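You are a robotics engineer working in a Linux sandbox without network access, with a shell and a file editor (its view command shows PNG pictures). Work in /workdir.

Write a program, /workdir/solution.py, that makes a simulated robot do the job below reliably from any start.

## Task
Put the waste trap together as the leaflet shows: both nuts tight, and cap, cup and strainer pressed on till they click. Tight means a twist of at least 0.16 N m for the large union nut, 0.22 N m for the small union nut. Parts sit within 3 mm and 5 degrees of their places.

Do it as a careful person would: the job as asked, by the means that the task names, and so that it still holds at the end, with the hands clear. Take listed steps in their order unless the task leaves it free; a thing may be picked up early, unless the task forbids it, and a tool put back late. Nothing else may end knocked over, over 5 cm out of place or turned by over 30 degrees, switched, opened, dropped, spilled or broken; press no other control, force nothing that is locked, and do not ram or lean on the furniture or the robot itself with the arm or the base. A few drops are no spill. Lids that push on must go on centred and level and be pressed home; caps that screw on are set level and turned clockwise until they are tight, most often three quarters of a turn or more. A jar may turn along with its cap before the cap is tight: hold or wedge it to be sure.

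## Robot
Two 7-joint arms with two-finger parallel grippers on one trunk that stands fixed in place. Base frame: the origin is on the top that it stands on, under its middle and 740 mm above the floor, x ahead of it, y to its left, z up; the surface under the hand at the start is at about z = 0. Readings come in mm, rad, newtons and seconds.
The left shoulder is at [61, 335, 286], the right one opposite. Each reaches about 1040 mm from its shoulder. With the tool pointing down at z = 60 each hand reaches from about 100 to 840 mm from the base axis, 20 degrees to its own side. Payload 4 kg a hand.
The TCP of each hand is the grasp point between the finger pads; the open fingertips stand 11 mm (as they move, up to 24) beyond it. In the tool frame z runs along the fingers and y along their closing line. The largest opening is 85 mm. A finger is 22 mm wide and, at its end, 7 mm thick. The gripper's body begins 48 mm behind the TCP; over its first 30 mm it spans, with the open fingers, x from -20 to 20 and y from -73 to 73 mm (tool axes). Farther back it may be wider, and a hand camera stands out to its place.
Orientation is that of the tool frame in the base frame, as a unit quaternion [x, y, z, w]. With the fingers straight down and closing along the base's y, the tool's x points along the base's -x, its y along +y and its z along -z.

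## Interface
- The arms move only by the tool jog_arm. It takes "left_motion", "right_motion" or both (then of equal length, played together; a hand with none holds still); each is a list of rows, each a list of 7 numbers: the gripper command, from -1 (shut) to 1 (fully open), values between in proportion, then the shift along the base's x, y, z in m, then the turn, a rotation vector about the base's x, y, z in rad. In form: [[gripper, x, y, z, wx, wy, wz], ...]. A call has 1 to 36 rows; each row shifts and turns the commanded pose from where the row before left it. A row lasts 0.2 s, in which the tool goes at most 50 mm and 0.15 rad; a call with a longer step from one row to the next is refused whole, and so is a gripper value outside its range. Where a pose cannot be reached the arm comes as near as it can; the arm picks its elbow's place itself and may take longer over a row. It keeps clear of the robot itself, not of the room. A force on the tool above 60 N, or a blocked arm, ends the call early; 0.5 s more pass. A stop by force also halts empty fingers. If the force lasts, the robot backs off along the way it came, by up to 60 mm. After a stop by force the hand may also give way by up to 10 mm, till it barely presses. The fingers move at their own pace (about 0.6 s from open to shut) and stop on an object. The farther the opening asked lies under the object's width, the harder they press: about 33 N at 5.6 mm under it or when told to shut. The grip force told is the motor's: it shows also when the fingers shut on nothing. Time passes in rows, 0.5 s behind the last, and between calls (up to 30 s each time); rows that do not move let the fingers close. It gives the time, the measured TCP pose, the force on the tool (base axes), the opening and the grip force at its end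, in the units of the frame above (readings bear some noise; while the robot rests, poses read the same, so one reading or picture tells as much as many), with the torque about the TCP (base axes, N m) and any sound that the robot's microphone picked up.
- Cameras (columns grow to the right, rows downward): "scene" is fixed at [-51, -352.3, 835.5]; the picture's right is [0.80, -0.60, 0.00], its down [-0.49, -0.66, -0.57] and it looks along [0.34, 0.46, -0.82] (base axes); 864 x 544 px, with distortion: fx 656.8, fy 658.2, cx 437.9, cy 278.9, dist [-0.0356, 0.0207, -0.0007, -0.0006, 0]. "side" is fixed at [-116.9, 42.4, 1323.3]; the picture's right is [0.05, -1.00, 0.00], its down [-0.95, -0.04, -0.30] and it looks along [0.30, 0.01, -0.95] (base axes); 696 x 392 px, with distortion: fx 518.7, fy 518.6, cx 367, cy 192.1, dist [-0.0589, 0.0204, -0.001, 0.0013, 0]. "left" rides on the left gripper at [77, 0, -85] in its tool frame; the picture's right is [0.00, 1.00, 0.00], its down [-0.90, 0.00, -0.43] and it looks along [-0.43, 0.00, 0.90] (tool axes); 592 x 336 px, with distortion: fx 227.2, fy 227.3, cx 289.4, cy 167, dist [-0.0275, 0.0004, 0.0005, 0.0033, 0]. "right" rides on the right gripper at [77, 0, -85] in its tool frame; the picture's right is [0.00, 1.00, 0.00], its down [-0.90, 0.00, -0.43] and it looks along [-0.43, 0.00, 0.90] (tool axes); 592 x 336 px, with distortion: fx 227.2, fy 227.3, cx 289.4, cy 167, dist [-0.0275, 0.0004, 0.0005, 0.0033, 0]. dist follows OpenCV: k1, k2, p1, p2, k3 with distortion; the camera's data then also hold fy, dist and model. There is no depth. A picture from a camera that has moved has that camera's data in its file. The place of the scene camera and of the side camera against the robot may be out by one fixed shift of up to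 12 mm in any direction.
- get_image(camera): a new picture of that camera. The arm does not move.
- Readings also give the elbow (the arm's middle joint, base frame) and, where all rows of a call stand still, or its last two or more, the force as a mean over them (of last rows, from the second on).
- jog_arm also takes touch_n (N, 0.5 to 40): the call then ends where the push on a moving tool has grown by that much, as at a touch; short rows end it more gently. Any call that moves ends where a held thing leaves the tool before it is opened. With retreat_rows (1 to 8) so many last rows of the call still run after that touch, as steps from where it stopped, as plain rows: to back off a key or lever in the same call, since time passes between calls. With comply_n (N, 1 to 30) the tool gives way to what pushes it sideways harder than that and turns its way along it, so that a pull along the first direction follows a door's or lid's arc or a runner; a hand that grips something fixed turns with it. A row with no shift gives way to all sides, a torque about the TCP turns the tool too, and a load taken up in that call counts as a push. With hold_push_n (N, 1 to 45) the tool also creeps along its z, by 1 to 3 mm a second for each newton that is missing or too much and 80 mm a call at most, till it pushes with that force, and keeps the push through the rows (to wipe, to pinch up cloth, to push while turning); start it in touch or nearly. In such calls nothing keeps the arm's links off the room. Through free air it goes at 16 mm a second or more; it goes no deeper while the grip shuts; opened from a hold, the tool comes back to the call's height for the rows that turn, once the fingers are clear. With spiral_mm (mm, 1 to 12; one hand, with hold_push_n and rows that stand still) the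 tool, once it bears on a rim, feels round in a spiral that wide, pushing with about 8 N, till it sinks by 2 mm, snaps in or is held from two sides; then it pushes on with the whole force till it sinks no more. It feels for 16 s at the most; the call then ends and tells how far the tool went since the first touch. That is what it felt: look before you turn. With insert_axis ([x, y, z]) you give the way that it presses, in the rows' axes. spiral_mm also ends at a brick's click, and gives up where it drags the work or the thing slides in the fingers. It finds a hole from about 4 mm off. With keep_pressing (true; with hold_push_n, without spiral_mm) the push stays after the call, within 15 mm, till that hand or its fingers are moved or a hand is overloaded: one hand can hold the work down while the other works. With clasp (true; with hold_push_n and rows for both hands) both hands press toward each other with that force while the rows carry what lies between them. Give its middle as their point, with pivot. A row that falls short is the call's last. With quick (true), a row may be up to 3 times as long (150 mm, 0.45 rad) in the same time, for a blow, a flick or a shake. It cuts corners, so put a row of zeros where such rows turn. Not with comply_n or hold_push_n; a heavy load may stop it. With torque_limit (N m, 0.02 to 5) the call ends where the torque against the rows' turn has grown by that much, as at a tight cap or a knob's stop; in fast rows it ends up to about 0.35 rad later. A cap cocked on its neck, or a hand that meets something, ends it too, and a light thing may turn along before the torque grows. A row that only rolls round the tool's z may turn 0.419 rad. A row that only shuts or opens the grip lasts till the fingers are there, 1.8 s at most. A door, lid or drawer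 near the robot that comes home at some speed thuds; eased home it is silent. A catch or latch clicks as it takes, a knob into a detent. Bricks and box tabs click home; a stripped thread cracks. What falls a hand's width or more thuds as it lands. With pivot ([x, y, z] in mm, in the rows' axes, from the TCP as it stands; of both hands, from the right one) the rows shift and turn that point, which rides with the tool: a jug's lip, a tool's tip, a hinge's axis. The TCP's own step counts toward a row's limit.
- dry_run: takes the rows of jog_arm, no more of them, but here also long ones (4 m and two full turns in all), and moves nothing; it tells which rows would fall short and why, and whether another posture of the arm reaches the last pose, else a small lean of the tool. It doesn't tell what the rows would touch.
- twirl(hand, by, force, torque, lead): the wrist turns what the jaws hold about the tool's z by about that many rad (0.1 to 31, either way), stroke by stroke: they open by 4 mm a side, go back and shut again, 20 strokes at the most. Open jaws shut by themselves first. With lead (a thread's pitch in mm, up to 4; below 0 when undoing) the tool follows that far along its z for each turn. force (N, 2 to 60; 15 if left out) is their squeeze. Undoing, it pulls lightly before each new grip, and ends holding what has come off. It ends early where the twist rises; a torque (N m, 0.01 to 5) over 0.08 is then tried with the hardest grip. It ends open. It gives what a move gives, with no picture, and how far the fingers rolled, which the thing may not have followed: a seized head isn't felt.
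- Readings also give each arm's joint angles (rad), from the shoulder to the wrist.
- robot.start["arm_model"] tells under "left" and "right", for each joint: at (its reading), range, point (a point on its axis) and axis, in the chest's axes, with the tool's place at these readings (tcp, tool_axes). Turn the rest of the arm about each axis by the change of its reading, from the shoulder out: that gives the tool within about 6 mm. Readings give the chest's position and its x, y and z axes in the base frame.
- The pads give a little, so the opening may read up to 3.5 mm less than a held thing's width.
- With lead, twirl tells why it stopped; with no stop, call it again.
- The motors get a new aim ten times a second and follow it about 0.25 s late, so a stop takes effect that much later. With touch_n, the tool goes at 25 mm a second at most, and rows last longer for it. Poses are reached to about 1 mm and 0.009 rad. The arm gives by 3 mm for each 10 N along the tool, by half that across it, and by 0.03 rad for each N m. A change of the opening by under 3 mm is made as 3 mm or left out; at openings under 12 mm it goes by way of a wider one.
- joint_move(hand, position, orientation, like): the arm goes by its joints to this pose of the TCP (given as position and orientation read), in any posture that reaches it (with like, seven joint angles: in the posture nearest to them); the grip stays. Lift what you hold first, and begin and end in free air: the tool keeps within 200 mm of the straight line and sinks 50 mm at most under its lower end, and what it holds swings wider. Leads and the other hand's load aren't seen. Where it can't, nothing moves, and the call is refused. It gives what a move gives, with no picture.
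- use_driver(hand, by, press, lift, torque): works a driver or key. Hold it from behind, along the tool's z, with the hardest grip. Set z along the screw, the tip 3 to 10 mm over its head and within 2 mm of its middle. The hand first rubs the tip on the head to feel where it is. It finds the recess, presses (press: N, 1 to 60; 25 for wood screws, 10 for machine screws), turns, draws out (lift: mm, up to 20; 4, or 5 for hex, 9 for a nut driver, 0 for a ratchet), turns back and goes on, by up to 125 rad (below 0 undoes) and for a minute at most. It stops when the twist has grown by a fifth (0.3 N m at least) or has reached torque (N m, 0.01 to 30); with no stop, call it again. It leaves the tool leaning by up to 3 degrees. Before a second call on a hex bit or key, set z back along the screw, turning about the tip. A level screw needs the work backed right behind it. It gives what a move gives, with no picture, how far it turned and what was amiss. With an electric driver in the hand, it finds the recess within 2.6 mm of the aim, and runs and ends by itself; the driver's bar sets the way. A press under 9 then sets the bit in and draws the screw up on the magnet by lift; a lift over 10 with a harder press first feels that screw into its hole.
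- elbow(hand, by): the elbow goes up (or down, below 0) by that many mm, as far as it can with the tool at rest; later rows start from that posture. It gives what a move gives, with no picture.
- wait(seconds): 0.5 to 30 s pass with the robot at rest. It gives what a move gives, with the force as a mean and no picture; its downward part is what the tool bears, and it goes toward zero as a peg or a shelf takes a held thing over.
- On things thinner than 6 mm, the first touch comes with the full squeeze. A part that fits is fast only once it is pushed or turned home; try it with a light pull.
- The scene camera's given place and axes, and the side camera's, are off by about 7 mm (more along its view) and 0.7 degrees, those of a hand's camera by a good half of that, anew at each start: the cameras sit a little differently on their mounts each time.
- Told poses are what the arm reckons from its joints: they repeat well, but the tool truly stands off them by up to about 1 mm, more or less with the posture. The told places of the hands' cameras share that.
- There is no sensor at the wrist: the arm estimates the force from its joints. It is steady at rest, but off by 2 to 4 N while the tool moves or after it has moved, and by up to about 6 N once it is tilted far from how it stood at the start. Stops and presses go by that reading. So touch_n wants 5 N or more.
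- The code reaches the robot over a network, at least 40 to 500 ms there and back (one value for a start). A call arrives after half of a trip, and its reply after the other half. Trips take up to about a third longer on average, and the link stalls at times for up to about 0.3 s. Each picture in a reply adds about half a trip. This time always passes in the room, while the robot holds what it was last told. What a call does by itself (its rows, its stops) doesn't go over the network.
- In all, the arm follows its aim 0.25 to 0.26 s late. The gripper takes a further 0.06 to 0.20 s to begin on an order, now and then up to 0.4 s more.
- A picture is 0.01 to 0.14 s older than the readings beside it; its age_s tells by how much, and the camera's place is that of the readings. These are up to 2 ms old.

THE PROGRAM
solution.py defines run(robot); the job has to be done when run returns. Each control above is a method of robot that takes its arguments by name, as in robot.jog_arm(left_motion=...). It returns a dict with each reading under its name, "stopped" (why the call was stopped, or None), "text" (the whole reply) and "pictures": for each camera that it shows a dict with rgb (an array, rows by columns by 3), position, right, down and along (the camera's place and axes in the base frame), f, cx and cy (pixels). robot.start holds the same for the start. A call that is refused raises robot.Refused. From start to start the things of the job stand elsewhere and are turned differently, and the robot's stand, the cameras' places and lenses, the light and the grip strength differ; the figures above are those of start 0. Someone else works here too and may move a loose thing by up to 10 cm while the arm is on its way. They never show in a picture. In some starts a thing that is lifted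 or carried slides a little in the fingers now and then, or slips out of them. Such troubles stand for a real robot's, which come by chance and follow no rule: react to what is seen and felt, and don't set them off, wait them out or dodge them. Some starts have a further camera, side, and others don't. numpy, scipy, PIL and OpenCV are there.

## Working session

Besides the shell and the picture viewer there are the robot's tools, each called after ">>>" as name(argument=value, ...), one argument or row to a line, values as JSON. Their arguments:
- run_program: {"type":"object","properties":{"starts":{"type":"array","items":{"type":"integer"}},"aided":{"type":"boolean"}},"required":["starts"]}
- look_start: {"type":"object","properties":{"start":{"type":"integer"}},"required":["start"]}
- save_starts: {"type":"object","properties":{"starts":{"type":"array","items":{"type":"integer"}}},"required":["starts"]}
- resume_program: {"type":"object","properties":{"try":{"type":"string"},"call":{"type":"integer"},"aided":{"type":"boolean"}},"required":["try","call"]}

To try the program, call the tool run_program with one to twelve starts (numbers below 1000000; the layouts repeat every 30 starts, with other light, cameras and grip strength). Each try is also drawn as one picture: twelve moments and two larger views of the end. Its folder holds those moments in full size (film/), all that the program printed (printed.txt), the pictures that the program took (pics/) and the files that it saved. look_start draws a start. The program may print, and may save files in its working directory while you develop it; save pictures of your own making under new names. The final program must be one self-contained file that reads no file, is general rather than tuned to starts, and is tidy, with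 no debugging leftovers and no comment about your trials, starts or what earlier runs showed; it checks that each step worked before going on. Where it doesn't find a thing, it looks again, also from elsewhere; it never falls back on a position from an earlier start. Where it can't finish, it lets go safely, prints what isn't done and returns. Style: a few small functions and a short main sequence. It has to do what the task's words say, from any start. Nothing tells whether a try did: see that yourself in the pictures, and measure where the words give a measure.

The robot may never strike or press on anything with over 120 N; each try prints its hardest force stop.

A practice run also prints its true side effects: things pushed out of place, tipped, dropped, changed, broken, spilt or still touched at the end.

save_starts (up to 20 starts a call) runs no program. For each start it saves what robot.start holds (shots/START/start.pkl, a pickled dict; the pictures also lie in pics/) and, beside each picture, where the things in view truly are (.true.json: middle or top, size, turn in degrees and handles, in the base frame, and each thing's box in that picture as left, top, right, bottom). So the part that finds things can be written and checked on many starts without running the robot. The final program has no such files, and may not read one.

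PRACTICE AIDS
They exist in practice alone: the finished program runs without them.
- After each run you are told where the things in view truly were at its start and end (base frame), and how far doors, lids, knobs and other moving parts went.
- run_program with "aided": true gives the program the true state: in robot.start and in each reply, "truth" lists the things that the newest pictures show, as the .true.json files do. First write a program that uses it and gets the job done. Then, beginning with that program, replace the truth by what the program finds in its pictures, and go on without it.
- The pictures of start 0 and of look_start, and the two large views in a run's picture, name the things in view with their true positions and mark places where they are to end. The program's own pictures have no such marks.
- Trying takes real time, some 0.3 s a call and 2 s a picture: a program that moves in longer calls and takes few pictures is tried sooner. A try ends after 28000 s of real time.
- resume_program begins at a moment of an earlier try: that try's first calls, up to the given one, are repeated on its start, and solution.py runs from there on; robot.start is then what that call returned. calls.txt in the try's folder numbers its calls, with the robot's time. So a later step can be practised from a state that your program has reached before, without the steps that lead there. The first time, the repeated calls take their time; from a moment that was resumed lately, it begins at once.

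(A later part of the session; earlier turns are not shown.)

```bash
cd /workdir; ls; ls src runs; wc -l src/*.py; cat src/a_geometry.py
```

```text
__pycache__
col.py
dev.py
dims.py
kin.py
lib0.py
lib1.py
lib2.py
m1.py
m2.py
m3.py
meas.py
parts.pkl
pics
runs
scene.pkl
shots
show.py
solution.py
src
start0
t1.py
t2.py
t3.py
t4.py
truth0.json
v
runs:
003_start0
004_start0
005_start0
006_start0
007_start30
008_start30
009_start30
010_start30
011_start30
012_start30
013_start30
014_start30
015_start30
016_start30
017_start30
018_start30
019_start30
020_start30
021_start30
022_start30
023_start11
023_start12
023_start17
023_start8

src:
a_geometry.py
b_things.py
c_vision.py
  190 src/a_geometry.py
   88 src/b_things.py
  246 src/c_vision.py
  524 total
"""Assembles the waste trap with two arms, guided by the hand cameras.

Lengths are in mm, angles in rad and forces in N, in the robot's base frame.
"""
from functools import cached_property

import cv2
import numpy as np
from scipy import ndimage
from scipy.spatial.transform import Rotation

X, Y, Z = np.eye(3)
RANDOM = np.random.default_rng(0)


# ---------------------------------------------------------------- geometry

def turn(vector):
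    return Rotation.from_rotvec(vector).as_matrix()


def norm(vectors):
    return np.linalg.norm(vectors, axis=-1)


def unit(vectors):
    return vectors / np.maximum(norm(vectors), 1e-9)[..., None]


def wrap(angle):
    return (angle + np.pi) % (2 * np.pi) - np.pi


def angle_between(a, b):
    return np.arctan2(norm(np.cross(a, b)), (a * b).sum(-1))


def swing(a, b):
    """The rotation vector that takes direction a to direction b the shortest way."""
    return unit(np.cross(a, b) + 1e-7 * X) * angle_between(a, b)[..., None]


def lattice(*axes):
    return np.stack(np.meshgrid(*axes, indexing='ij'), -1).reshape(-1, len(axes))


def lookup(image, column, row, border=cv2.BORDER_REPLICATE):
    """The image's values at any array of fractional pixel positions."""
    count, width = column.size, 1024
    maps = np.zeros((2, (count // width + 1) * width), np.float32)
    maps[0, :count], maps[1, :count] = column.ravel(), row.ravel()
    values = cv2.remap(image, *maps.reshape(2, -1, width), cv2.INTER_LINEAR, borderMode=border)
    return values.reshape(-1, *image.shape[2:])[:count].reshape(column.shape + image.shape[2:])


class Round:
    """A solid of revolution about z, from its closed (radius, height) profile."""
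    CELL, MARGIN = 0.25, 10

    def __init__(self, profile):
        self.profile = np.array(profile, float)
        self.profile[:, 1] -= self.profile[:, 1].max() / 2
        self.radius, self.half = self.profile.max(0)
        self.reach = np.hypot(self.radius, self.half)
        self.limit = np.array([self.radius, self.half]) + self.MARGIN
        heights = np.arange(-self.limit[1], self.limit[1] + 0.1, self.CELL)
        cells = lattice(heights, np.arange(0, self.limit[0] + 0.1, self.CELL))[:, ::-1]
        gap, inside = np.full(len(cells), 1e3), np.zeros(len(cells), bool)
        for a, b in zip(self.profile, np.roll(self.profile, -1, 0)):
            share = np.clip((cells - a) @ (b - a) / ((b - a) @ (b - a)), 0, 1)
            if a[0] or b[0]:
                gap = np.minimum(gap, norm(cells - a - share[:, None] * (b - a)))
            if a[1] != b[1]:
                crossing = a[0] + (cells[:, 1] - a[1]) * (b[0] - a[0]) / (b[1] - a[1])
                inside ^= ((a[1] > cells[:, 1]) != (b[1] > cells[:, 1])) & (crossing > cells[:, 0])
        self.table = np.where(inside, -gap, gap).reshape(len(heights), -1).astype(np.float32)

    def distance(self, points):
        r, z = np.hypot(points[..., 0], points[..., 1]), points[..., 2]
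        beyond = np.hypot(np.maximum(r - self.limit[0], 0), np.maximum(abs(z) - self.limit[1], 0))
        return lookup(self.table, r / self.CELL, (z + self.limit[1]) / self.CELL) + beyond

    def outline(self, eye):
        """Points and tangents of the rims and of the silhouette seen from the eye."""
        points, tangents = [], []
        range_, bearing = np.hypot(*eye[:2]), np.arctan2(eye[1], eye[0])
        for (r, z), (r2, z2) in zip(self.profile, np.roll(self.profile, -1, 0)):
            if r > 0:
                angles = np.linspace(0, 2 * np.pi, int(2 * r) + 6, endpoint=False)
                radial = np.c_[np.cos(angles), np.sin(angles), 0 * angles]
                points.append(r * radial + z * Z)
                tangents.append(radial[:, [1, 0, 2]] * [-1, 1, 0])
            cosine = (r + (r2 - r) * (eye[2] - z) / (z2 - z)) / range_ if abs(z2 - z) > 2.5 else 2
            for angle in (bearing + np.arccos(cosine) * np.array([-1, 1]) if abs(cosine) < 1 else ()):
                radial = np.array([np.cos(angle), np.sin(angle), 0])
                line, steps = line_points(r * radial + z * Z, r2 * radial + z2 * Z, 2.5)
                points.append(line)
                tangents.append(steps)
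        return np.vstack(points), np.vstack(tangents)


def line_points(a, b, spacing):
    count = max(1, int(norm(b - a) / spacing))
    return a + (np.arange(count)[:, None] + 0.5) / count * (b - a), np.tile(unit(b - a), (count, 1))


class Box:
    def __init__(self, *size):
        self.half = np.array(size) / 2
        self.reach = norm(self.half)
        self.corners = lattice([-1, 1], [-1, 1], [-1, 1]) * self.half

    def distance(self, points):
        excess = abs(points) - self.half
        return norm(np.maximum(excess, 0)) + np.minimum(excess.max(-1), 0)

    def outline(self, eye):
        lines = [line_points(self.corners[i], self.corners[i | bit], 6)
                 for i in range(8) for bit in (1, 2, 4) if not i & bit]
        return [np.vstack(column) for column in zip(*lines)]


class Body:
    """Solids, each with its offset and rotation, placed together in the room."""

    def __init__(self, solids, centre=(0, 0, 0), rotation=np.eye(3), seen=None):
        self.solids, self.centre, self.rotation = solids, np.array(centre, float), rotation
        self.seen = seen or len(solids)

    @property
    def axis(self):
        return self.rotation[:, 2]

    def at(self, centre, rotation):
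        return Body(self.solids, centre, rotation, self.seen)

    def moved(self, shift, rotation_vector=(0, 0, 0)):
        return self.at(self.centre + shift, turn(rotation_vector) @ self.rotation)

    def point(self, local):
        return self.centre + np.asarray(local, float) @ self.rotation.T

    def placed(self):
        return [(shape, self.point(offset), self.rotation @ axes) for shape, offset, axes in self.solids]

    def distance(self, points):
        return np.min([shape.distance((points - centre) @ axes) for shape, centre, axes in self.placed()], 0)

    def outline(self, eye):
        """The outline of the solids whose edges are worth matching in a picture."""
        pieces = [(*shape.outline((eye - centre) @ axes), centre, axes)
                  for shape, centre, axes in self.placed()[:self.seen]]
        return (np.vstack([points @ axes.T + centre for points, _, centre, axes in pieces]),
                np.vstack([tangents @ axes.T for _, tangents, _, axes in pieces]))


def solid(shape, offset=(0, 0, 0), rotation_vector=(0, 0, 0)):
    return shape, np.array(offset, float), turn(rotation_vector)


def rod(radius, length):
    return Round([(0, 0), (radius, 0), (radius, length), (0, length)])


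def tube(inner, outer, length):
    return Round([(inner, 0), (outer, 0), (outer, length), (inner, length)])


def hidden(eye, points, bodies):
    """Which points the bodies hide from the eye."""
    rays, lengths = unit(eye - points), norm(eye - points)
    result = np.zeros(len(points), bool)
    for shape, centre, axes in (each for body in bodies for each in body.placed()):
        middle = ((centre - points) * rays).sum(1)
        chord = shape.reach ** 2 - norm(centre - points) ** 2 + middle ** 2
        half = np.sqrt(np.maximum(chord, 0))
        near, far = np.maximum(middle - half, 0), np.minimum(middle + half, lengths)
        i = np.flatnonzero((far > near) & ~result)
        steps = near[i, None] + (far - near)[i, None] * np.linspace(0, 1, 48) ** 1.5
        samples = points[i, None] + steps[..., None] * rays[i, None]
        result[i] = shape.distance((samples - centre) @ axes).min(1, initial=1) < -0.2
    return result


def template_of(body, outer, low, high, margin, count):
    """Points inside the body and in a shell round its outer form, with weights that compare the two."""
    points = RANDOM.uniform(low, high, (40000, 3))
    gap = outer.distance(points)
    inside, shell = points[body.distance(points) < -0.3][:count], points[(gap > margin) & (gap < 2 * margin)][:count]
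    return np.vstack([inside, shell]), np.r_[np.full(len(inside), 1 / len(inside)), np.full(len(shell), -1 / len(shell))]
```

```bash
cd /workdir; cat src/b_things.py src/c_vision.py
```

```text
# ---------------------------------------------------------------- the things of the job

BOARD_TOP, SOCKET_TOP = 8, 113
LEAN = np.radians(63)
BOARD = Body([solid(Box(260, 560, 8), (0, 0, 4))], seen=1)
LEAFLET = Body([solid(Box(297, 420, 4), (69, 0, 133), -LEAN * Y),
                solid(Box(180, 420, 8), (96, 0, 0))], seen=1)
TRAP = Body([
    solid(tube(16.3, 21, 25), (0, 0, 100.5)),
    solid(tube(10.7, 15.7, 25), (100, 0, 100.5)),
    solid(rod(16.1, 36), (0, 44, 71), np.pi / 2 * X),
    solid(Box(200, 120, 8), (45, 0, 12)),
    solid(Round([(0, 0), (32, 0), (32, 68), (25.8, 74), (20, 72), (0, 72)]), (0, 0, 52)),
    solid(rod(12.5, 84), (70, 0, 60), np.pi / 2 * Y),
    solid(rod(15, 34), (100, 0, 71))], seen=5)


def fingertip(opening):
    """How far the fingertips stand beyond the TCP."""
    return np.sqrt(57.15 ** 2 - (opening / 2 - 5.3) ** 2) - 32.4


def gripper(opening):
    """The hand in its tool frame: two pads, the links behind them, the body and the camera."""
    def link(a, b, width, thickness):
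        (y, z), (dy, dz) = np.add(a, b) / 2, np.subtract(b, a)
        return [solid(Box(width, thickness, np.hypot(dy, dz)), (0, side * y, z), -side * np.arctan2(dy, dz) * X)
                for side in (1, -1)]

    face, tip = opening / 2, fingertip(opening)
    knuckle = np.array([face + 7.5, tip - 44.5])
    crank = np.arctan2(knuckle[1] + 77.5, knuckle[0] - 13.2) - 0.99
    driver = (30.6 + 31.7 * np.cos(crank), -83.5 + 31.7 * np.sin(crank))
    return Body(link((face + 3.6, tip - 37.5), (face + 3.6, tip), 22, 7.2)
                + link((face + 11, tip - 46), (face + 9, tip - 18), 24, 12)
                + link((13.2, -77.5), knuckle + unit(knuckle - [13.2, -77.5]) * 5, 39, 12)
                + link(knuckle, knuckle + [22, -8], 28, 14)
                + link(driver, knuckle + [18, -6.5], 28, 12)
                + link((30.6, -83.5), driver, 28, 14)
                + [solid(Box(44, 60, 40), (0, 0, -83)), solid(Box(90, 84, 100), (-10, 0, -133)),
                   solid(Box(36, 28, 31), (80, 0, -104)), solid(Box(60, 94, 30), (55, 0, -153))])


PROFILES = dict(
    hose=[(6, 0), (10.5, 0), (10.5, 56), (9, 57), (9, 78), (6, 78)],
    pipe=[(14, 0), (16, 0), (16, 85), (14, 85)],
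    red=[(11, 0), (15, 0), (15, 9), (11, 9)],
    blue=[(16.5, 0), (20.5, 0), (20.5, 9), (16.5, 9)],
    lnut=[(21.5, 0), (25.7, 0), (25.7, 27), (16.7, 27), (16.7, 23), (21.5, 23)],
    snut=[(16, 0), (20.3, 0), (20.3, 27), (11.2, 27), (11.2, 23), (16, 23)],
    cap=[(9.4, 0), (13, 0), (13, 18), (0, 18), (0, 15), (9.4, 15)],
    cup=[(16.3, 0), (19.6, 0), (19.6, 18), (29, 28), (29, 45), (22, 45), (22, 48), (20, 48), (20, 28), (14, 22), (14, 18), (16.3, 18)],
    gasket=[(22.5, 0), (29, 0), (29, 5), (22.5, 5)],
    strainer=[(17, 0), (18.5, 0), (18.5, 16), (30, 16), (30, 18), (4, 18), (4, 22), (7.4, 22), (7.4, 38), (0, 38), (0, 16), (17, 16)])

COLOURS = dict(red='red', blue='blue')


class Part:
    def __init__(self, name):
        self.name, self.colour = name, COLOURS.get(name, 'neutral')
        self.shape = Round(PROFILES[name])
        self.model = Body([solid(self.shape)])
        outer = cv2.convexHull(np.float32(PROFILES[name] + [(0, z) for _, z in PROFILES[name]]))[:, 0]
        extent = np.full(3, self.shape.reach + 8)
        self.template = template_of(self.model, Round(outer), -extent, extent, 4, 80)
        self.looks = np.array([self.look(slant) for slant in np.linspace(0.02, np.pi - 0.02, 25)], np.float32)

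    def look(self, slant):
        """Points and tangents of the outline that shows from that angle to the axis."""
        eye = 250 * np.array([np.sin(slant), 0, np.cos(slant)])
        points, tangents = self.model.outline(eye)
        length = np.cumsum(norm(np.cross(tangents, unit(eye))) * ~hidden(eye, points, [self.model]))
        chosen = np.searchsorted(length, (np.arange(60) + 0.5) / 60 * length[-1])
        return np.vstack([points[chosen], points[chosen] + 0.5 * tangents[chosen]])

    def at(self, centre, axis):
        return self.model.at(centre, turn(swing(Z, axis)))

    def depth(self, axes):
        """How far the lowest point lies under the centre."""
        upright = np.asarray(axes)[..., 2:]
        return (self.shape.profile[:, 0] * np.sqrt(np.maximum(1 - upright ** 2, 0)) - self.shape.profile[:, 1] * upright).max(-1)


PARTS = {name: Part(name) for name in PROFILES}


# ---------------------------------------------------------------- seeing

def ramp(values, low, high):
    return np.clip((values - low) / (high - low), 0, 1)


class View:
    """An undistorted picture of a hand camera, with the hand as it stood."""

    def __init__(self, picture, mount, hand):
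        self.mount, self.hand = mount, Body(hand.solids[:-2], hand.centre, hand.rotation)
        self.lens = np.array([[picture['f'], 0, picture['cx']], [0, picture.get('fy', picture['f']), picture['cy']], [0, 0, 1]])
        self.told_eye = np.array(picture['position'], float)
        self.told_axes = Rotation.from_matrix(np.array([picture[k] for k in ('right', 'down', 'along')]).T).as_matrix()
        self.size = picture['rgb'].shape[1::-1]
        maps = cv2.initUndistortRectifyMap(self.lens, np.array(picture.get('dist', [0.0] * 5)), None, self.lens, self.size, cv2.CV_32F)
        self.rgb = cv2.remap(picture['rgb'], *maps, cv2.INTER_CUBIC, borderMode=cv2.BORDER_REPLICATE)
        self.smooth = cv2.GaussianBlur(self.rgb.astype(np.float32), (0, 0), 0.7)

    @property
    def eye(self):
        return self.told_eye + self.told_axes @ self.mount[:3]

    @property
    def axes(self):
        return self.told_axes @ turn(self.mount[3:])

    def project(self, points):
        rays = (points - self.eye) @ (self.axes @ self.lens.T)
        return rays[..., :2] / np.maximum(rays[..., 2:], 1e-3)

    def shows(self, points, bodies):
        pixels = self.project(points)
        result = ((pixels > 4) & (pixels < np.subtract(self.size, 5))).all(1)
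        result[result] = ~hidden(self.eye, points[result], [self.hand, *bodies])
        return result

    def colour(self, name):
        """How surely each pixel is of that colour, from 0 to 1."""
        logs = np.log(self.smooth + 8)
        red, blue = logs[..., 0] - logs[..., 1] - 0.04, logs[..., 2] - logs[..., 1] + 0.10
        if name == 'green':
            return ramp(-red - 0.3 * blue, 0.09, 0.19) * ramp(blue, 0.2, 0.1)
        if name == 'blue':
            return ramp(blue - red, 0.45, 0.9)
        if name == 'red':
            return ramp(red + 0.5 * blue, 0.3, 0.6)
        return ramp(0.47 * red + 0.88 * blue, -0.17, -0.09) * ramp(abs(red), 0.25, 0.13)

    @cached_property
    def grain(self):
        """Thin edges as complex numbers: the size tells how clear, the phase is twice the direction."""
        gradient = (cv2.Sobel(self.smooth, -1, 1, 0) + 1j * cv2.Sobel(self.smooth, -1, 0, 1)) / 8
        power = (abs(gradient) ** 2).sum(2)
        crest = (power / (cv2.dilate(power, np.ones((3, 3))) + 1e-3)) ** 2
        return ndimage.gaussian_filter((gradient ** 2).sum(2) / (power + 7 ** 2) * crest * self.clear_of([]), 1.2) * 2

    def fit(self, part, centres, axes):
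        """For many poses at once, how well the part's outline runs along the picture's edges."""
        sight = unit(self.eye - centres)
        across = unit(np.cross(axes, sight) + 1e-6)
        frames = np.stack([np.cross(across, axes), across, axes], 1)
        camera = self.axes @ self.lens.T
        looks = part.looks[np.rint(angle_between(axes, sight) / np.pi * (len(part.looks) - 1)).astype(int)]
        rays = looks @ (frames @ camera).astype(np.float32) + (((centres - self.eye) @ camera).astype(np.float32))[:, None]
        pixels, onward = np.split((rays[..., 0] + 1j * rays[..., 1]) / np.maximum(rays[..., 2], 1), 2, axis=1)
        along = (onward - pixels) ** 2
        index = np.ravel_multi_index(((pixels.imag + 0.5).astype(int), (pixels.real + 0.5).astype(int)), self.grain.shape, mode='clip')
        return -((self.grain.ravel()[index] * along.conj()).real / (abs(along) + 1e-6)).mean(1)

    def clear_of(self, bodies):
        """1 where the picture shows neither the hand nor these bodies, else 0."""
        mask = np.ones(self.size[::-1], np.float32)
        for body in (self.hand, *bodies):
            for shape, centre, axes in body.placed():
                points = shape.outline((self.eye - centre) @ axes)[0] @ axes.T + centre
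                pixels = self.project(points[(points - self.eye) @ self.axes[:, 2] > 10])
                if len(pixels):
                    cv2.fillConvexPoly(mask, cv2.convexHull(pixels.astype(np.int32)), 0)
        return cv2.erode(mask, np.ones((7, 7)))


class Volume:
    """For each cell of a box, the share of the views that show a colour where the cell lies."""

    def __init__(self, views, colour, low, high, cell, known=()):
        self.low, self.cell = np.array(low, float), cell
        columns, rows, levels = np.ceil((high - self.low) / cell).astype(int)
        votes = np.zeros((levels, rows, columns, 2), np.float32)
        for view in views:
            usable = view.clear_of(known)
            layers = np.dstack([view.colour(colour) * usable, usable]).astype(np.float32)
            for level in range(levels):
                plane = view.lens @ view.axes.T @ np.c_[cell * X, cell * Y, self.low + level * cell * Z - view.eye]
                ahead = plane[2, 0] * np.arange(columns) + plane[2, 1] * np.arange(rows)[:, None] + plane[2, 2] > 20
                votes[level] += ahead[..., None] * cv2.warpPerspective(
                    layers, plane, (columns, rows), flags=cv2.INTER_LINEAR | cv2.WARP_INVERSE_MAP)
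        self.share = np.ascontiguousarray(((votes[..., 0] + 0.25) / (votes[..., 1] + 0.5)).T)

    def match(self, template, centres, rotations):
        """For each pose, how much more the colour shows inside the template than round it."""
        points, weights = template
        cells = ((centres - self.low)[:, None] + points @ rotations.transpose(0, 2, 1)) / self.cell + 0.5
        index = np.ravel_multi_index(np.moveaxis(cells.astype(int), 2, 0), self.share.shape, mode='clip')
        return self.share.ravel()[index] ** 2 @ weights


def evolve(score, spread, rounds=8, count=500):
    """Random search round zero that narrows down on the offsets that score best."""
    mean, shape = np.zeros(len(spread)), np.diag(spread)
    for stage in np.linspace(1, 0, rounds):
        trials = mean + RANDOM.standard_normal((count, len(spread))) @ shape.T
        trials[0] = mean
        elite = trials[np.argsort(-score(trials, stage))[:count // 10]]
        shape = np.linalg.cholesky(0.8 * np.cov(elite.T) + 0.15 * shape @ shape.T)
        mean = elite.mean(0)
    return mean


class Edges:
    """The picture edges across a body's outline, and how twists of the body or of the camera shift that outline."""
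    STEP = 0.5

    def __init__(self, views, body, others, twists, with_mount, reach):
        self.offsets = np.arange(-reach, reach + 0.1, self.STEP)
        slopes, gradients = zip(*[self.measure(view, body, others, twists, with_mount) for view in views])
        self.slopes, gradient = np.vstack(slopes), np.vstack(gradients)
        before, here, after = np.roll(gradient, 1, 1), gradient, np.roll(gradient, -1, 1)
        self.strength = (here >= after) & (here > before) & (abs(self.offsets) < reach)
        self.strength = self.strength * here ** 2 / (here ** 2 + 9 ** 2)
        self.places = self.offsets + np.clip((before - after) / np.minimum(before - 2 * here + after, -1e-3), -1, 1) * self.STEP / 2

    def measure(self, view, body, others, twists, with_mount):
        points, tangents = body.outline(view.eye)
        shown = view.shows(points, [body, *others])
        points, tangents = points[shown], tangents[shown]
        pixels = view.project(points)
        normals = unit(view.project(points + 0.1 * tangents) - pixels)[:, ::-1] * [1, -1]
        flows = [twist[:3] + np.cross(twist[3:], points - body.centre) for twist in twists]
        if with_mount:
            flows += [-axis + 0 * points for axis in view.told_axes.T]
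            flows += [-np.cross(axis, points - view.eye) for axis in view.axes.T]
        slopes = [((view.project(points + 1e-4 * flow) - pixels) * normals).sum(1) * 1e4 for flow in flows]
        across = pixels[:, None] + np.r_[self.offsets[0] - self.STEP, self.offsets, self.offsets[-1] + self.STEP][:, None] * normals[:, None]
        colours = lookup(view.smooth, across[..., 0], across[..., 1])
        return np.array(slopes).T, norm(colours[:, 2:] - colours[:, :-2])

    def scores(self, trials, stage):
        blur = (0.7 + 1.3 * stage) / self.STEP
        keep = slice(None, None, len(self.slopes) // 1200 + 1)
        table = ndimage.gaussian_filter1d(self.strength[keep], blur, axis=1, mode='constant')
        columns = (trials @ self.slopes[keep].T - self.offsets[0]) / self.STEP
        return lookup(table, columns, np.broadcast_to(np.arange(len(table)), columns.shape), cv2.BORDER_CONSTANT).mean(1) * blur * 2.5

    def nearest(self, step, width=0.8):
        """For each outline point, the edge that the step puts it near and how well that edge suits."""
        suit = self.strength * np.exp(-0.5 * ((self.places - (self.slopes @ step)[:, None]) / width) ** 2)
        best = np.arange(len(suit)), suit.argmax(1)
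        return self.places[best], suit[best]


def twists_of(body, free):
    """Unit shifts and turns: along and about the level for things that stand, in all but the roll for parts."""
    if not free:
        return np.eye(6)[[0, 1, 5]]
    return np.vstack([np.eye(6)[:3], np.c_[np.zeros((2, 3)), body.rotation.T[:2]]])


def refine(views, body, twists, spread, others=(), mount=None, search=True):
    """Fits the body's outline to the views' edges. Returns the body and the share of its outline that lies on edges."""
    spread, total = np.array(spread, float), np.zeros(len(spread))
    for reach in ([14, 5, 3] if search else [3, 3]):
        edges = Edges(views, body, others, twists, mount is not None, reach)
        if len(edges.slopes) < 15:
            return body, 0
        step = np.zeros(len(spread))
        if reach > 3:
            step = evolve(lambda trials, stage: edges.scores(trials, stage) - 0.002 * norm((total + trials) / spread) ** 2,
                          spread * (1 if reach > 5 else 0.3))
        for _ in range(6):
            places, weights = edges.nearest(step)
            weighted = edges.slopes.T * weights
            step = np.linalg.solve(weighted @ edges.slopes + np.diag(spread ** -2), weighted @ places - total / spread ** 2)
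        total += step
        twist = step[:len(twists)] @ twists
        body = body.moved(twist[:3], twist[3:])
        if mount is not None:
            mount += step[len(twists):]
    return body, edges.nearest(step, 0.6)[1].mean()


def find_standing(views, model, colour, levels):
    """Finds the board, the leaflet or the trap, which stand level, by where its colour shows at some heights."""
    volume = Volume(views, colour, (40, -520, levels[0]), (700, 580, levels[-1] + 4), 4)
    layers = [template_of(model, model, (-160, -310, level), (190, 310, level), 7, 100) for level in levels]
    template = np.vstack([points for points, _ in layers]), np.hstack([weights for _, weights in layers]) / len(levels)

    def score(poses):
        return volume.match(template, poses * [1, 1, 0], turn(poses[:, 2:] * Z))

    poses = lattice(np.arange(130, 620, 14.), np.arange(-260, 330, 14.), np.arange(-np.pi, np.pi, 0.14))
    poses = poses[np.argsort(-np.concatenate([score(some) for some in np.array_split(poses, 30)]))[:8]]
    poses = np.array([pose + evolve(lambda trials, _: score(pose + trials), [15, 15, 0.1], 6, 300) for pose in poses])
    x, y, yaw = poses[score(poses).argmax()]
    return model.at((x, y, 0), turn(yaw * Z)), score(poses).max()


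def seeds_in(volume, part, count=14):
    """Places on the table where the volume holds a lump of about the part's size."""
    size = part.shape.radius / volume.cell
    mass = ndimage.gaussian_filter((volume.share[:, :, 4:] > 0.8).sum(2, dtype=np.float32), 0.7 * size)
    peaks = np.argwhere((mass == ndimage.maximum_filter(mass, int(1.5 * size))) & (mass > 0.15))
    return volume.low[:2] + volume.cell * peaks[np.argsort(-mass[tuple(peaks.T)])[:count]]


def guesses_at(seed, part, views, volume):
    """Poses of the part near a place on the table that suit the views, as (score, body)."""
    def poses(values):
        axes = unit(values[:, 3:])
        return values[:, :3] + part.depth(axes)[:, None] * Z, axes

    def score(values):
        centres, axes = poses(values)
        aloft = np.maximum(abs(values[:, 2] - 8) - 9, 0)
        edges = np.mean([view.fit(part, centres, axes) for view in views], 0)
        return edges + 0.5 * volume.match(part.template, centres, turn(swing(Z, axes))) - 0.03 * aloft

    trials = np.c_[seed + RANDOM.normal(0, 2 + 0.15 * part.shape.reach, (2400, 2)),
                   RANDOM.choice([0, 0, 8, 8, 8, 16], 2400), unit(RANDOM.normal(size=(2400, 3)))]
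    trials[:400, 3:] = Z + RANDOM.normal(0, 0.15, (400, 3))
    trials, found = trials[np.argsort(-score(trials))], []
    for _ in range(3):
        best = trials[0] + evolve(lambda steps, _: score(trials[0] + steps), [4, 4, 3, 0.2, 0.2, 0.2], 7, 150)
        trials = trials[trials[:, 3:] @ unit(best[3:]) < 0.85]
        centres, axes = poses(best[None])
        found.append((score(best[None])[0], part.at(centres[0], axes[0])))
    return found


def best_views(views, place, others, count):
    """The views that show the surroundings of a place best."""
    probes = place + lattice([-20, 20], [-20, 20], [5, 25])
    worth = [view.shows(probes, others).mean() ** 3 / norm(view.eye - place) for view in views]
    return [views[i] for i in np.argsort(worth)[::-1][:count] if worth[i] > 0]
```

```bash
cd /workdir; cat dev.py t3.py t4.py lib2.py; cat solution.py
```

```text
import pickle, glob, json, sys, time
SRC=''.join(open(f).read() for f in sorted(glob.glob('/workdir/src/*.py')))
exec(compile(SRC,'SRC','exec'))
np.set_printoptions(precision=2,suppress=True,linewidth=160)
FULL=dict(trap='bottle trap',pipe='tail pipe',hose='hose tail',blue='large sealing ring',red='small sealing ring',gasket='sink gasket',lnut='large union nut',snut='small union nut',cap='blanking cap',cup='waste cup',strainer='sink strainer',board='green work board',leaflet='waste trap leaflet')
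def load(run):
    o=pickle.load(open(f'/workdir/runs/{run}/out.pkl','rb')); mounts={'left':np.zeros(6),'right':np.zeros(6)}; T={}; views=[]
    for x in o:
        v=View(x['pic'],mounts[x['side']],gripper(x['w']).at(x['P'],x['R'])); v.side=x['side']; v.tag=x['tag']; views.append(v); T.update(x['truth'])
    return views,{k:T[f] for k,f in FULL.items() if f in T},mounts
def draw(v,bodies,box=None,z=3,occ=(),col=(255,0,255),centre=None,size=60,show=True):
    if centre is not None:
        u=v.project(np.array(centre,float)); box=(int(np.clip(u[0],-500,1500)-size),int(np.clip(u[1],-500,1500)-size),2*size,2*size)
    if box is None: box=(0,0,*v.size)
    im=cv2.warpAffine(v.rgb[:,:,::-1].copy(),np.array([[z,0,-box[0]*z],[0,z,-box[1]*z]],float),(int(box[2]*z),int(box[3]*z)),flags=cv2.INTER_CUBIC)
    for b in bodies:
        P,_=Body(b.solids,b.centre,b.rotation).outline(v.eye)
        if show: P=P[v.shows(P,[*bodies,*occ])]
        for p in np.clip((v.project(P)-box[:2])*z,-1e4,1e4): cv2.circle(im,(int(p[0]*8),int(p[1]*8)),7,col,-1,cv2.LINE_AA,3)
    return im
def sheet(ims,cols,name='a'):
    ims=list(ims)
    while len(ims)%cols: ims.append(ims[0]*0)
    cv2.imwrite(f'/workdir/v/{name}.png',np.vstack([np.hstack(ims[i:i+cols]) for i in range(0,len(ims),cols)]))
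def true_trap(T):
    t=T['trap']; a=np.radians(t['yaw']); R=turn(a*Z)
    return TRAP.at(np.array([*t['centre'][:2],0])+R@[-47,-1,0],R)
def scene(run):
    views,T,m=load(run); S=pickle.load(open('/workdir/scene.pkl','rb'))[run]
    for k in m: m[k][:]=S[0][k]
    return views,T,[B.at(*x) for B,x in zip((TRAP,BOARD,LEAFLET),S[1:])]
tiltof=lambda b: round(float(np.degrees(angle_between(b.axis,Z))))
from dims import *
yawof=lambda b: np.degrees(np.arctan2(b.rotation[1,0],b.rotation[0,0])).round(2)
out={}
for run in sys.argv[1:]:
    views,T,m=load(run); t=time.time()
    for side in m:
        vs=[v for v in views if v.side==side]
        tr,q0=find_standing([v for v in vs if v.tag=='survey'],TRAP,'neutral',(14,74,106)); c0=tr.centre; y0=yawof(tr)
        for _ in range(2): tr,q=refine(vs,tr,twists_of(tr,False),[4,4,0.04,3,3,7,.01,.01,.01],mount=m[side])
        print(run,side,c0,y0,round(q0,2),tr.centre,yawof(tr),m[side]*[1,1,1,57,57,57],round(q,3),round(time.time()-t,1))
    b,q0=find_standing(views,BOARD,'green',(7,)); c0=b.centre; b,q=refine(views,b,twists_of(b,False),[4,4,.02],[tr]); print('board',c0,round(q0,2),b.centre,yawof(b),round(q,2),T['board']['centre'],T['board']['yaw'],round(time.time()-t,1))
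    l,q0=find_standing(views,LEAFLET,'neutral',(2,)); c0=l.centre; l,q=refine(views,l,twists_of(l,False),[6,8,.02],[tr]); print('leaflet',c0,round(q0,2),l.centre,yawof(l),round(q,2),T['leaflet']['centre'],T['leaflet']['yaw'],T['leaflet']['size'],round(time.time()-t,1))
    out[run]=(m,tr,b,l)
pickle.dump({k:(v[0],*[(b.centre,b.rotation) for b in v[1:]]) for k,v in out.items()},open('scene.pkl','wb'))
sheet([draw(views[i],[tr,b,l],z=1.4) for i in (0,4,5,14)],2)
from dev import *
ims=[]; keep={}
for run in sys.argv[1:]:
    views,T,(tr,bo,le)=scene(run); t=time.time()
    vol={c:Volume(views,c,(100,-480,-8),(600,520,104),2.5,[tr,le] if c=='neutral' else []) for c in ('neutral','red','blue')}; print('vol',time.time()-t)
    for n,p in PARTS.items():
        t=time.time(); G=[]
        for sd in seeds_in(vol[p.colour],p):
            vs=best_views(views,np.r_[sd,15],[tr,le],6)
            if len(vs)>=2: G+=[(s,b,vs) for s,b in guesses_at(sd,p,vs,vol[p.colour])]
        G.sort(key=lambda g:-g[0])
        print(n,T[n]['centre'],T[n]['tilt'],len(G),round(time.time()-t,1))
        R=[]
        for s,b,vs in G[:3]:
            for bb in (b,p.at(b.centre,-b.axis)):
                r,q=refine(vs,bb,twists_of(bb,True),[2,2,2,.12,.12],[tr,le,bo]); R.append((q,r))
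            if len(sys.argv)==2: print('     ',round(s,2),b.centre.round(),tiltof(b),'->',*[f'{q:.2f} {r.centre.round(1)} {tiltof(r)};' for q,r in R[-2:]])
        q,r=max(R,key=lambda x:x[0]); vs=best_views(views,r.centre,[tr,le],2)
        far=[g for g in G if norm(g[1].centre-r.centre)>30][:1]
        print('    best',round(q,2),r.centre.round(1),tiltof(r),'score',round(G[0][0],2),'elsewhere',[(round(g[0],2),g[1].centre.round()) for g in far], 'BAD' if norm(r.centre-T[n]['centre'])>4 else '')
        keep[run,n]=(r.centre,r.rotation)
        ims+=[draw(v,[r],centre=r.centre,size=45,z=3,occ=[tr,le,bo]) for v in vs]
pickle.dump(keep,open('parts.pkl','wb'))
sheet(ims[:20],5)
from lib1 import *
import lib1
LIM=np.array([3.05,2.19,3.05,2.53,3.05,2.04,3.05])
def unit(v): return np.asarray(v,float)/np.linalg.norm(v)
def wrap(a): return (a+np.pi)%(2*np.pi)-np.pi
def ik(side,p,R):
    s=1 if side=='left' else -1
    w=p-309.4*R[:,2]-[60,335*s,286]; d=np.linalg.norm(w)
    c=(d*d-420.8**2-314.4**2)/(2*420.8*314.4)
    q4=np.arccos(np.clip(c,-1,1)); a=np.arctan2(w[1],w[0])
    q2=np.arctan2(np.hypot(w[0],w[1]),w[2])-np.arctan2(314.4*np.sin(q4),420.8+314.4*np.cos(q4))
    e=Rot.from_matrix((Rz(a)@Ry(q2+q4)).T@R@np.diag([-1,-1,1.])).as_euler('ZYZ')
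    return np.array([-s*a,q2,0,q4,s*e[0],e[1],s*e[2]])
class Arm(lib1.Arm):
    def glide(s,p,R,width=None):
        if width is not None: s.grip=float(np.clip(width/42.5-1,-1,1))
        p=np.asarray(p,float); sg=1 if s.side=='left' else -1
        a=ik(s.side,s.cp,s.cR)[6]; a=s.q[6]+wrap(a-s.q[6]); b=ik(s.side,p,R)[6]
        ax=np.cross(s.cR[:,2],R[:,2]); sw=ax/max(np.linalg.norm(ax),1e-9)*np.arctan2(np.linalg.norm(ax),s.cR[:,2]@R[:,2])
        for n in range(1,200):
            P=[];Q=[]
            for t in np.linspace(0,1,n+1):
                x=s.cp+t*(p-s.cp); M=Rot.from_rotvec(sw*t).as_matrix()@s.cR
                M=M@Rz(sg*(a+t*(b-a)-ik(s.side,x,M)[6])); P.append(x);Q.append(M)
            rows=[[s.grip,*((P[i+1]-P[i])/1000),*Rot.from_matrix(Q[i+1]@Q[i].T).as_rotvec()] for i in range(n)]
            r=np.array(rows)
            if np.linalg.norm(r[:,1:4],axis=1).max()<0.045 and np.linalg.norm(r[:,4:],axis=1).max()<0.145 and n>abs(b-a)/0.3: break
        for i in range(0,n,36): s.jog(rows[i:i+36])
        if 'reach' in s.r['text'] or s.r['stopped']: s.st('GLIDE')
    def heard(s):
        return s.r.get('heard') or [l for l in s.r['text'].split('\n') if 'heard' in l]
def pick(A,n,sq=None,h=None,w=None,R=DOWN):
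    full,w0,h0=PARTS[n]; h=h0 if h is None else h; w=w0 if w is None else w; t=T0[full]; c=np.array(t['centre']); z=t['foot_top_z'][0]+h+tip(w-(sq or 0))
    A.move([A.cp[0],A.cp[1],290]); A.glide([c[0],c[1],290],R,width=min(85,w+16)); print(A.q,ik(A.side,A.cp,A.cR)); A.move([c[0],c[1],z])
    A.move(width=0 if sq is None else w-sq); A.move(); A.st(n+' shut'); A.dz(20,step=10); A.move([c[0],c[1],290]); A.st(n+' up'); print(A.q,ik(A.side,A.cp,A.cR))
    return h+tip(w-(sq or 0))
def press(A,ref,step=1,fmax=30,n=40):
    for i in range(n):
        A.dz(-step); print(round(A.p[2]-ref,1),A.f[2],A.heard() or '',end=' | ')
        if A.f[2]>fmax: break
    print()
def fix(A,p):
    for i in range(3):
        e=np.array(p)-A.p
        if np.linalg.norm(e)<0.5: break
        A.move(A.cp+e)
    A.st('fixed')
import sys, os
sys.path.insert(0,'/workdir')
from lib2 import *
def run(robot):
    t0=time.time(); out=[]
    arms={s:Arm(robot,s) for s in ('left','right')}
    def shot(A,tag):
        p=A.pic(); out.append(dict(tag=tag,side=A.side,pic=p,P=A.p.copy(),R=A.R.copy(),w=A.opening,truth=A.truth))
    def park(A):
        s=1 if A.side=='left' else -1
        p=np.array([330,s*520,330.]); R=Rz(s*1.57)@DOWN
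        A.move([A.cp[0],A.cp[1],330]); q=ik(A.side,p,R)
        if abs(A.q[2])>1.5 or abs(A.q[0]-ik(A.side,A.p,A.R)[0])>1.5:
            A.take(robot.joint_move(hand=A.side,position=list(p),orientation=list(Rot.from_matrix(R).as_quat()),like=list(q))); A.sync()
        else: A.glide(p,R)
        print(A.side,'park',A.q,q,A.r['time_s'])
    park(arms['right'])
    for side,s in (('left',1),('right',-1)):
        A=arms[side]
        for x,y,yaw in ((250,40,0),(290,280,40),(330,20,90),(450,60,150),(450,290,200),(350,360,260),(340,120,280)):
            A.glide([x,s*y+(20 if s>0 else 20),210],Rz(s*np.radians(yaw))@DOWN); shot(A,'survey')
        t=[o['truth']['bottle trap'] for o in out if 'bottle trap' in o['truth']][0]
        a=np.radians(t['yaw']); d=np.array([np.cos(a),np.sin(a),0]); c=np.array([*t['centre'][:2],150.])
        for k,yaw in enumerate((290,200,110,20)):
            p=c+d*(-47 if k%2==0 else 53); phi=np.arctan2(p[1]-335*s,p[0]-60)
            A.glide(p,Rz(phi+s*np.radians(yaw+25))@DOWN); shot(A,'cal')
        print(A.q,ik(side,A.cp,A.cR),A.r['time_s'])
        if s>0: park(A)
    pickle.dump(out,open('out.pkl','wb')); print('real',time.time()-t0)
```

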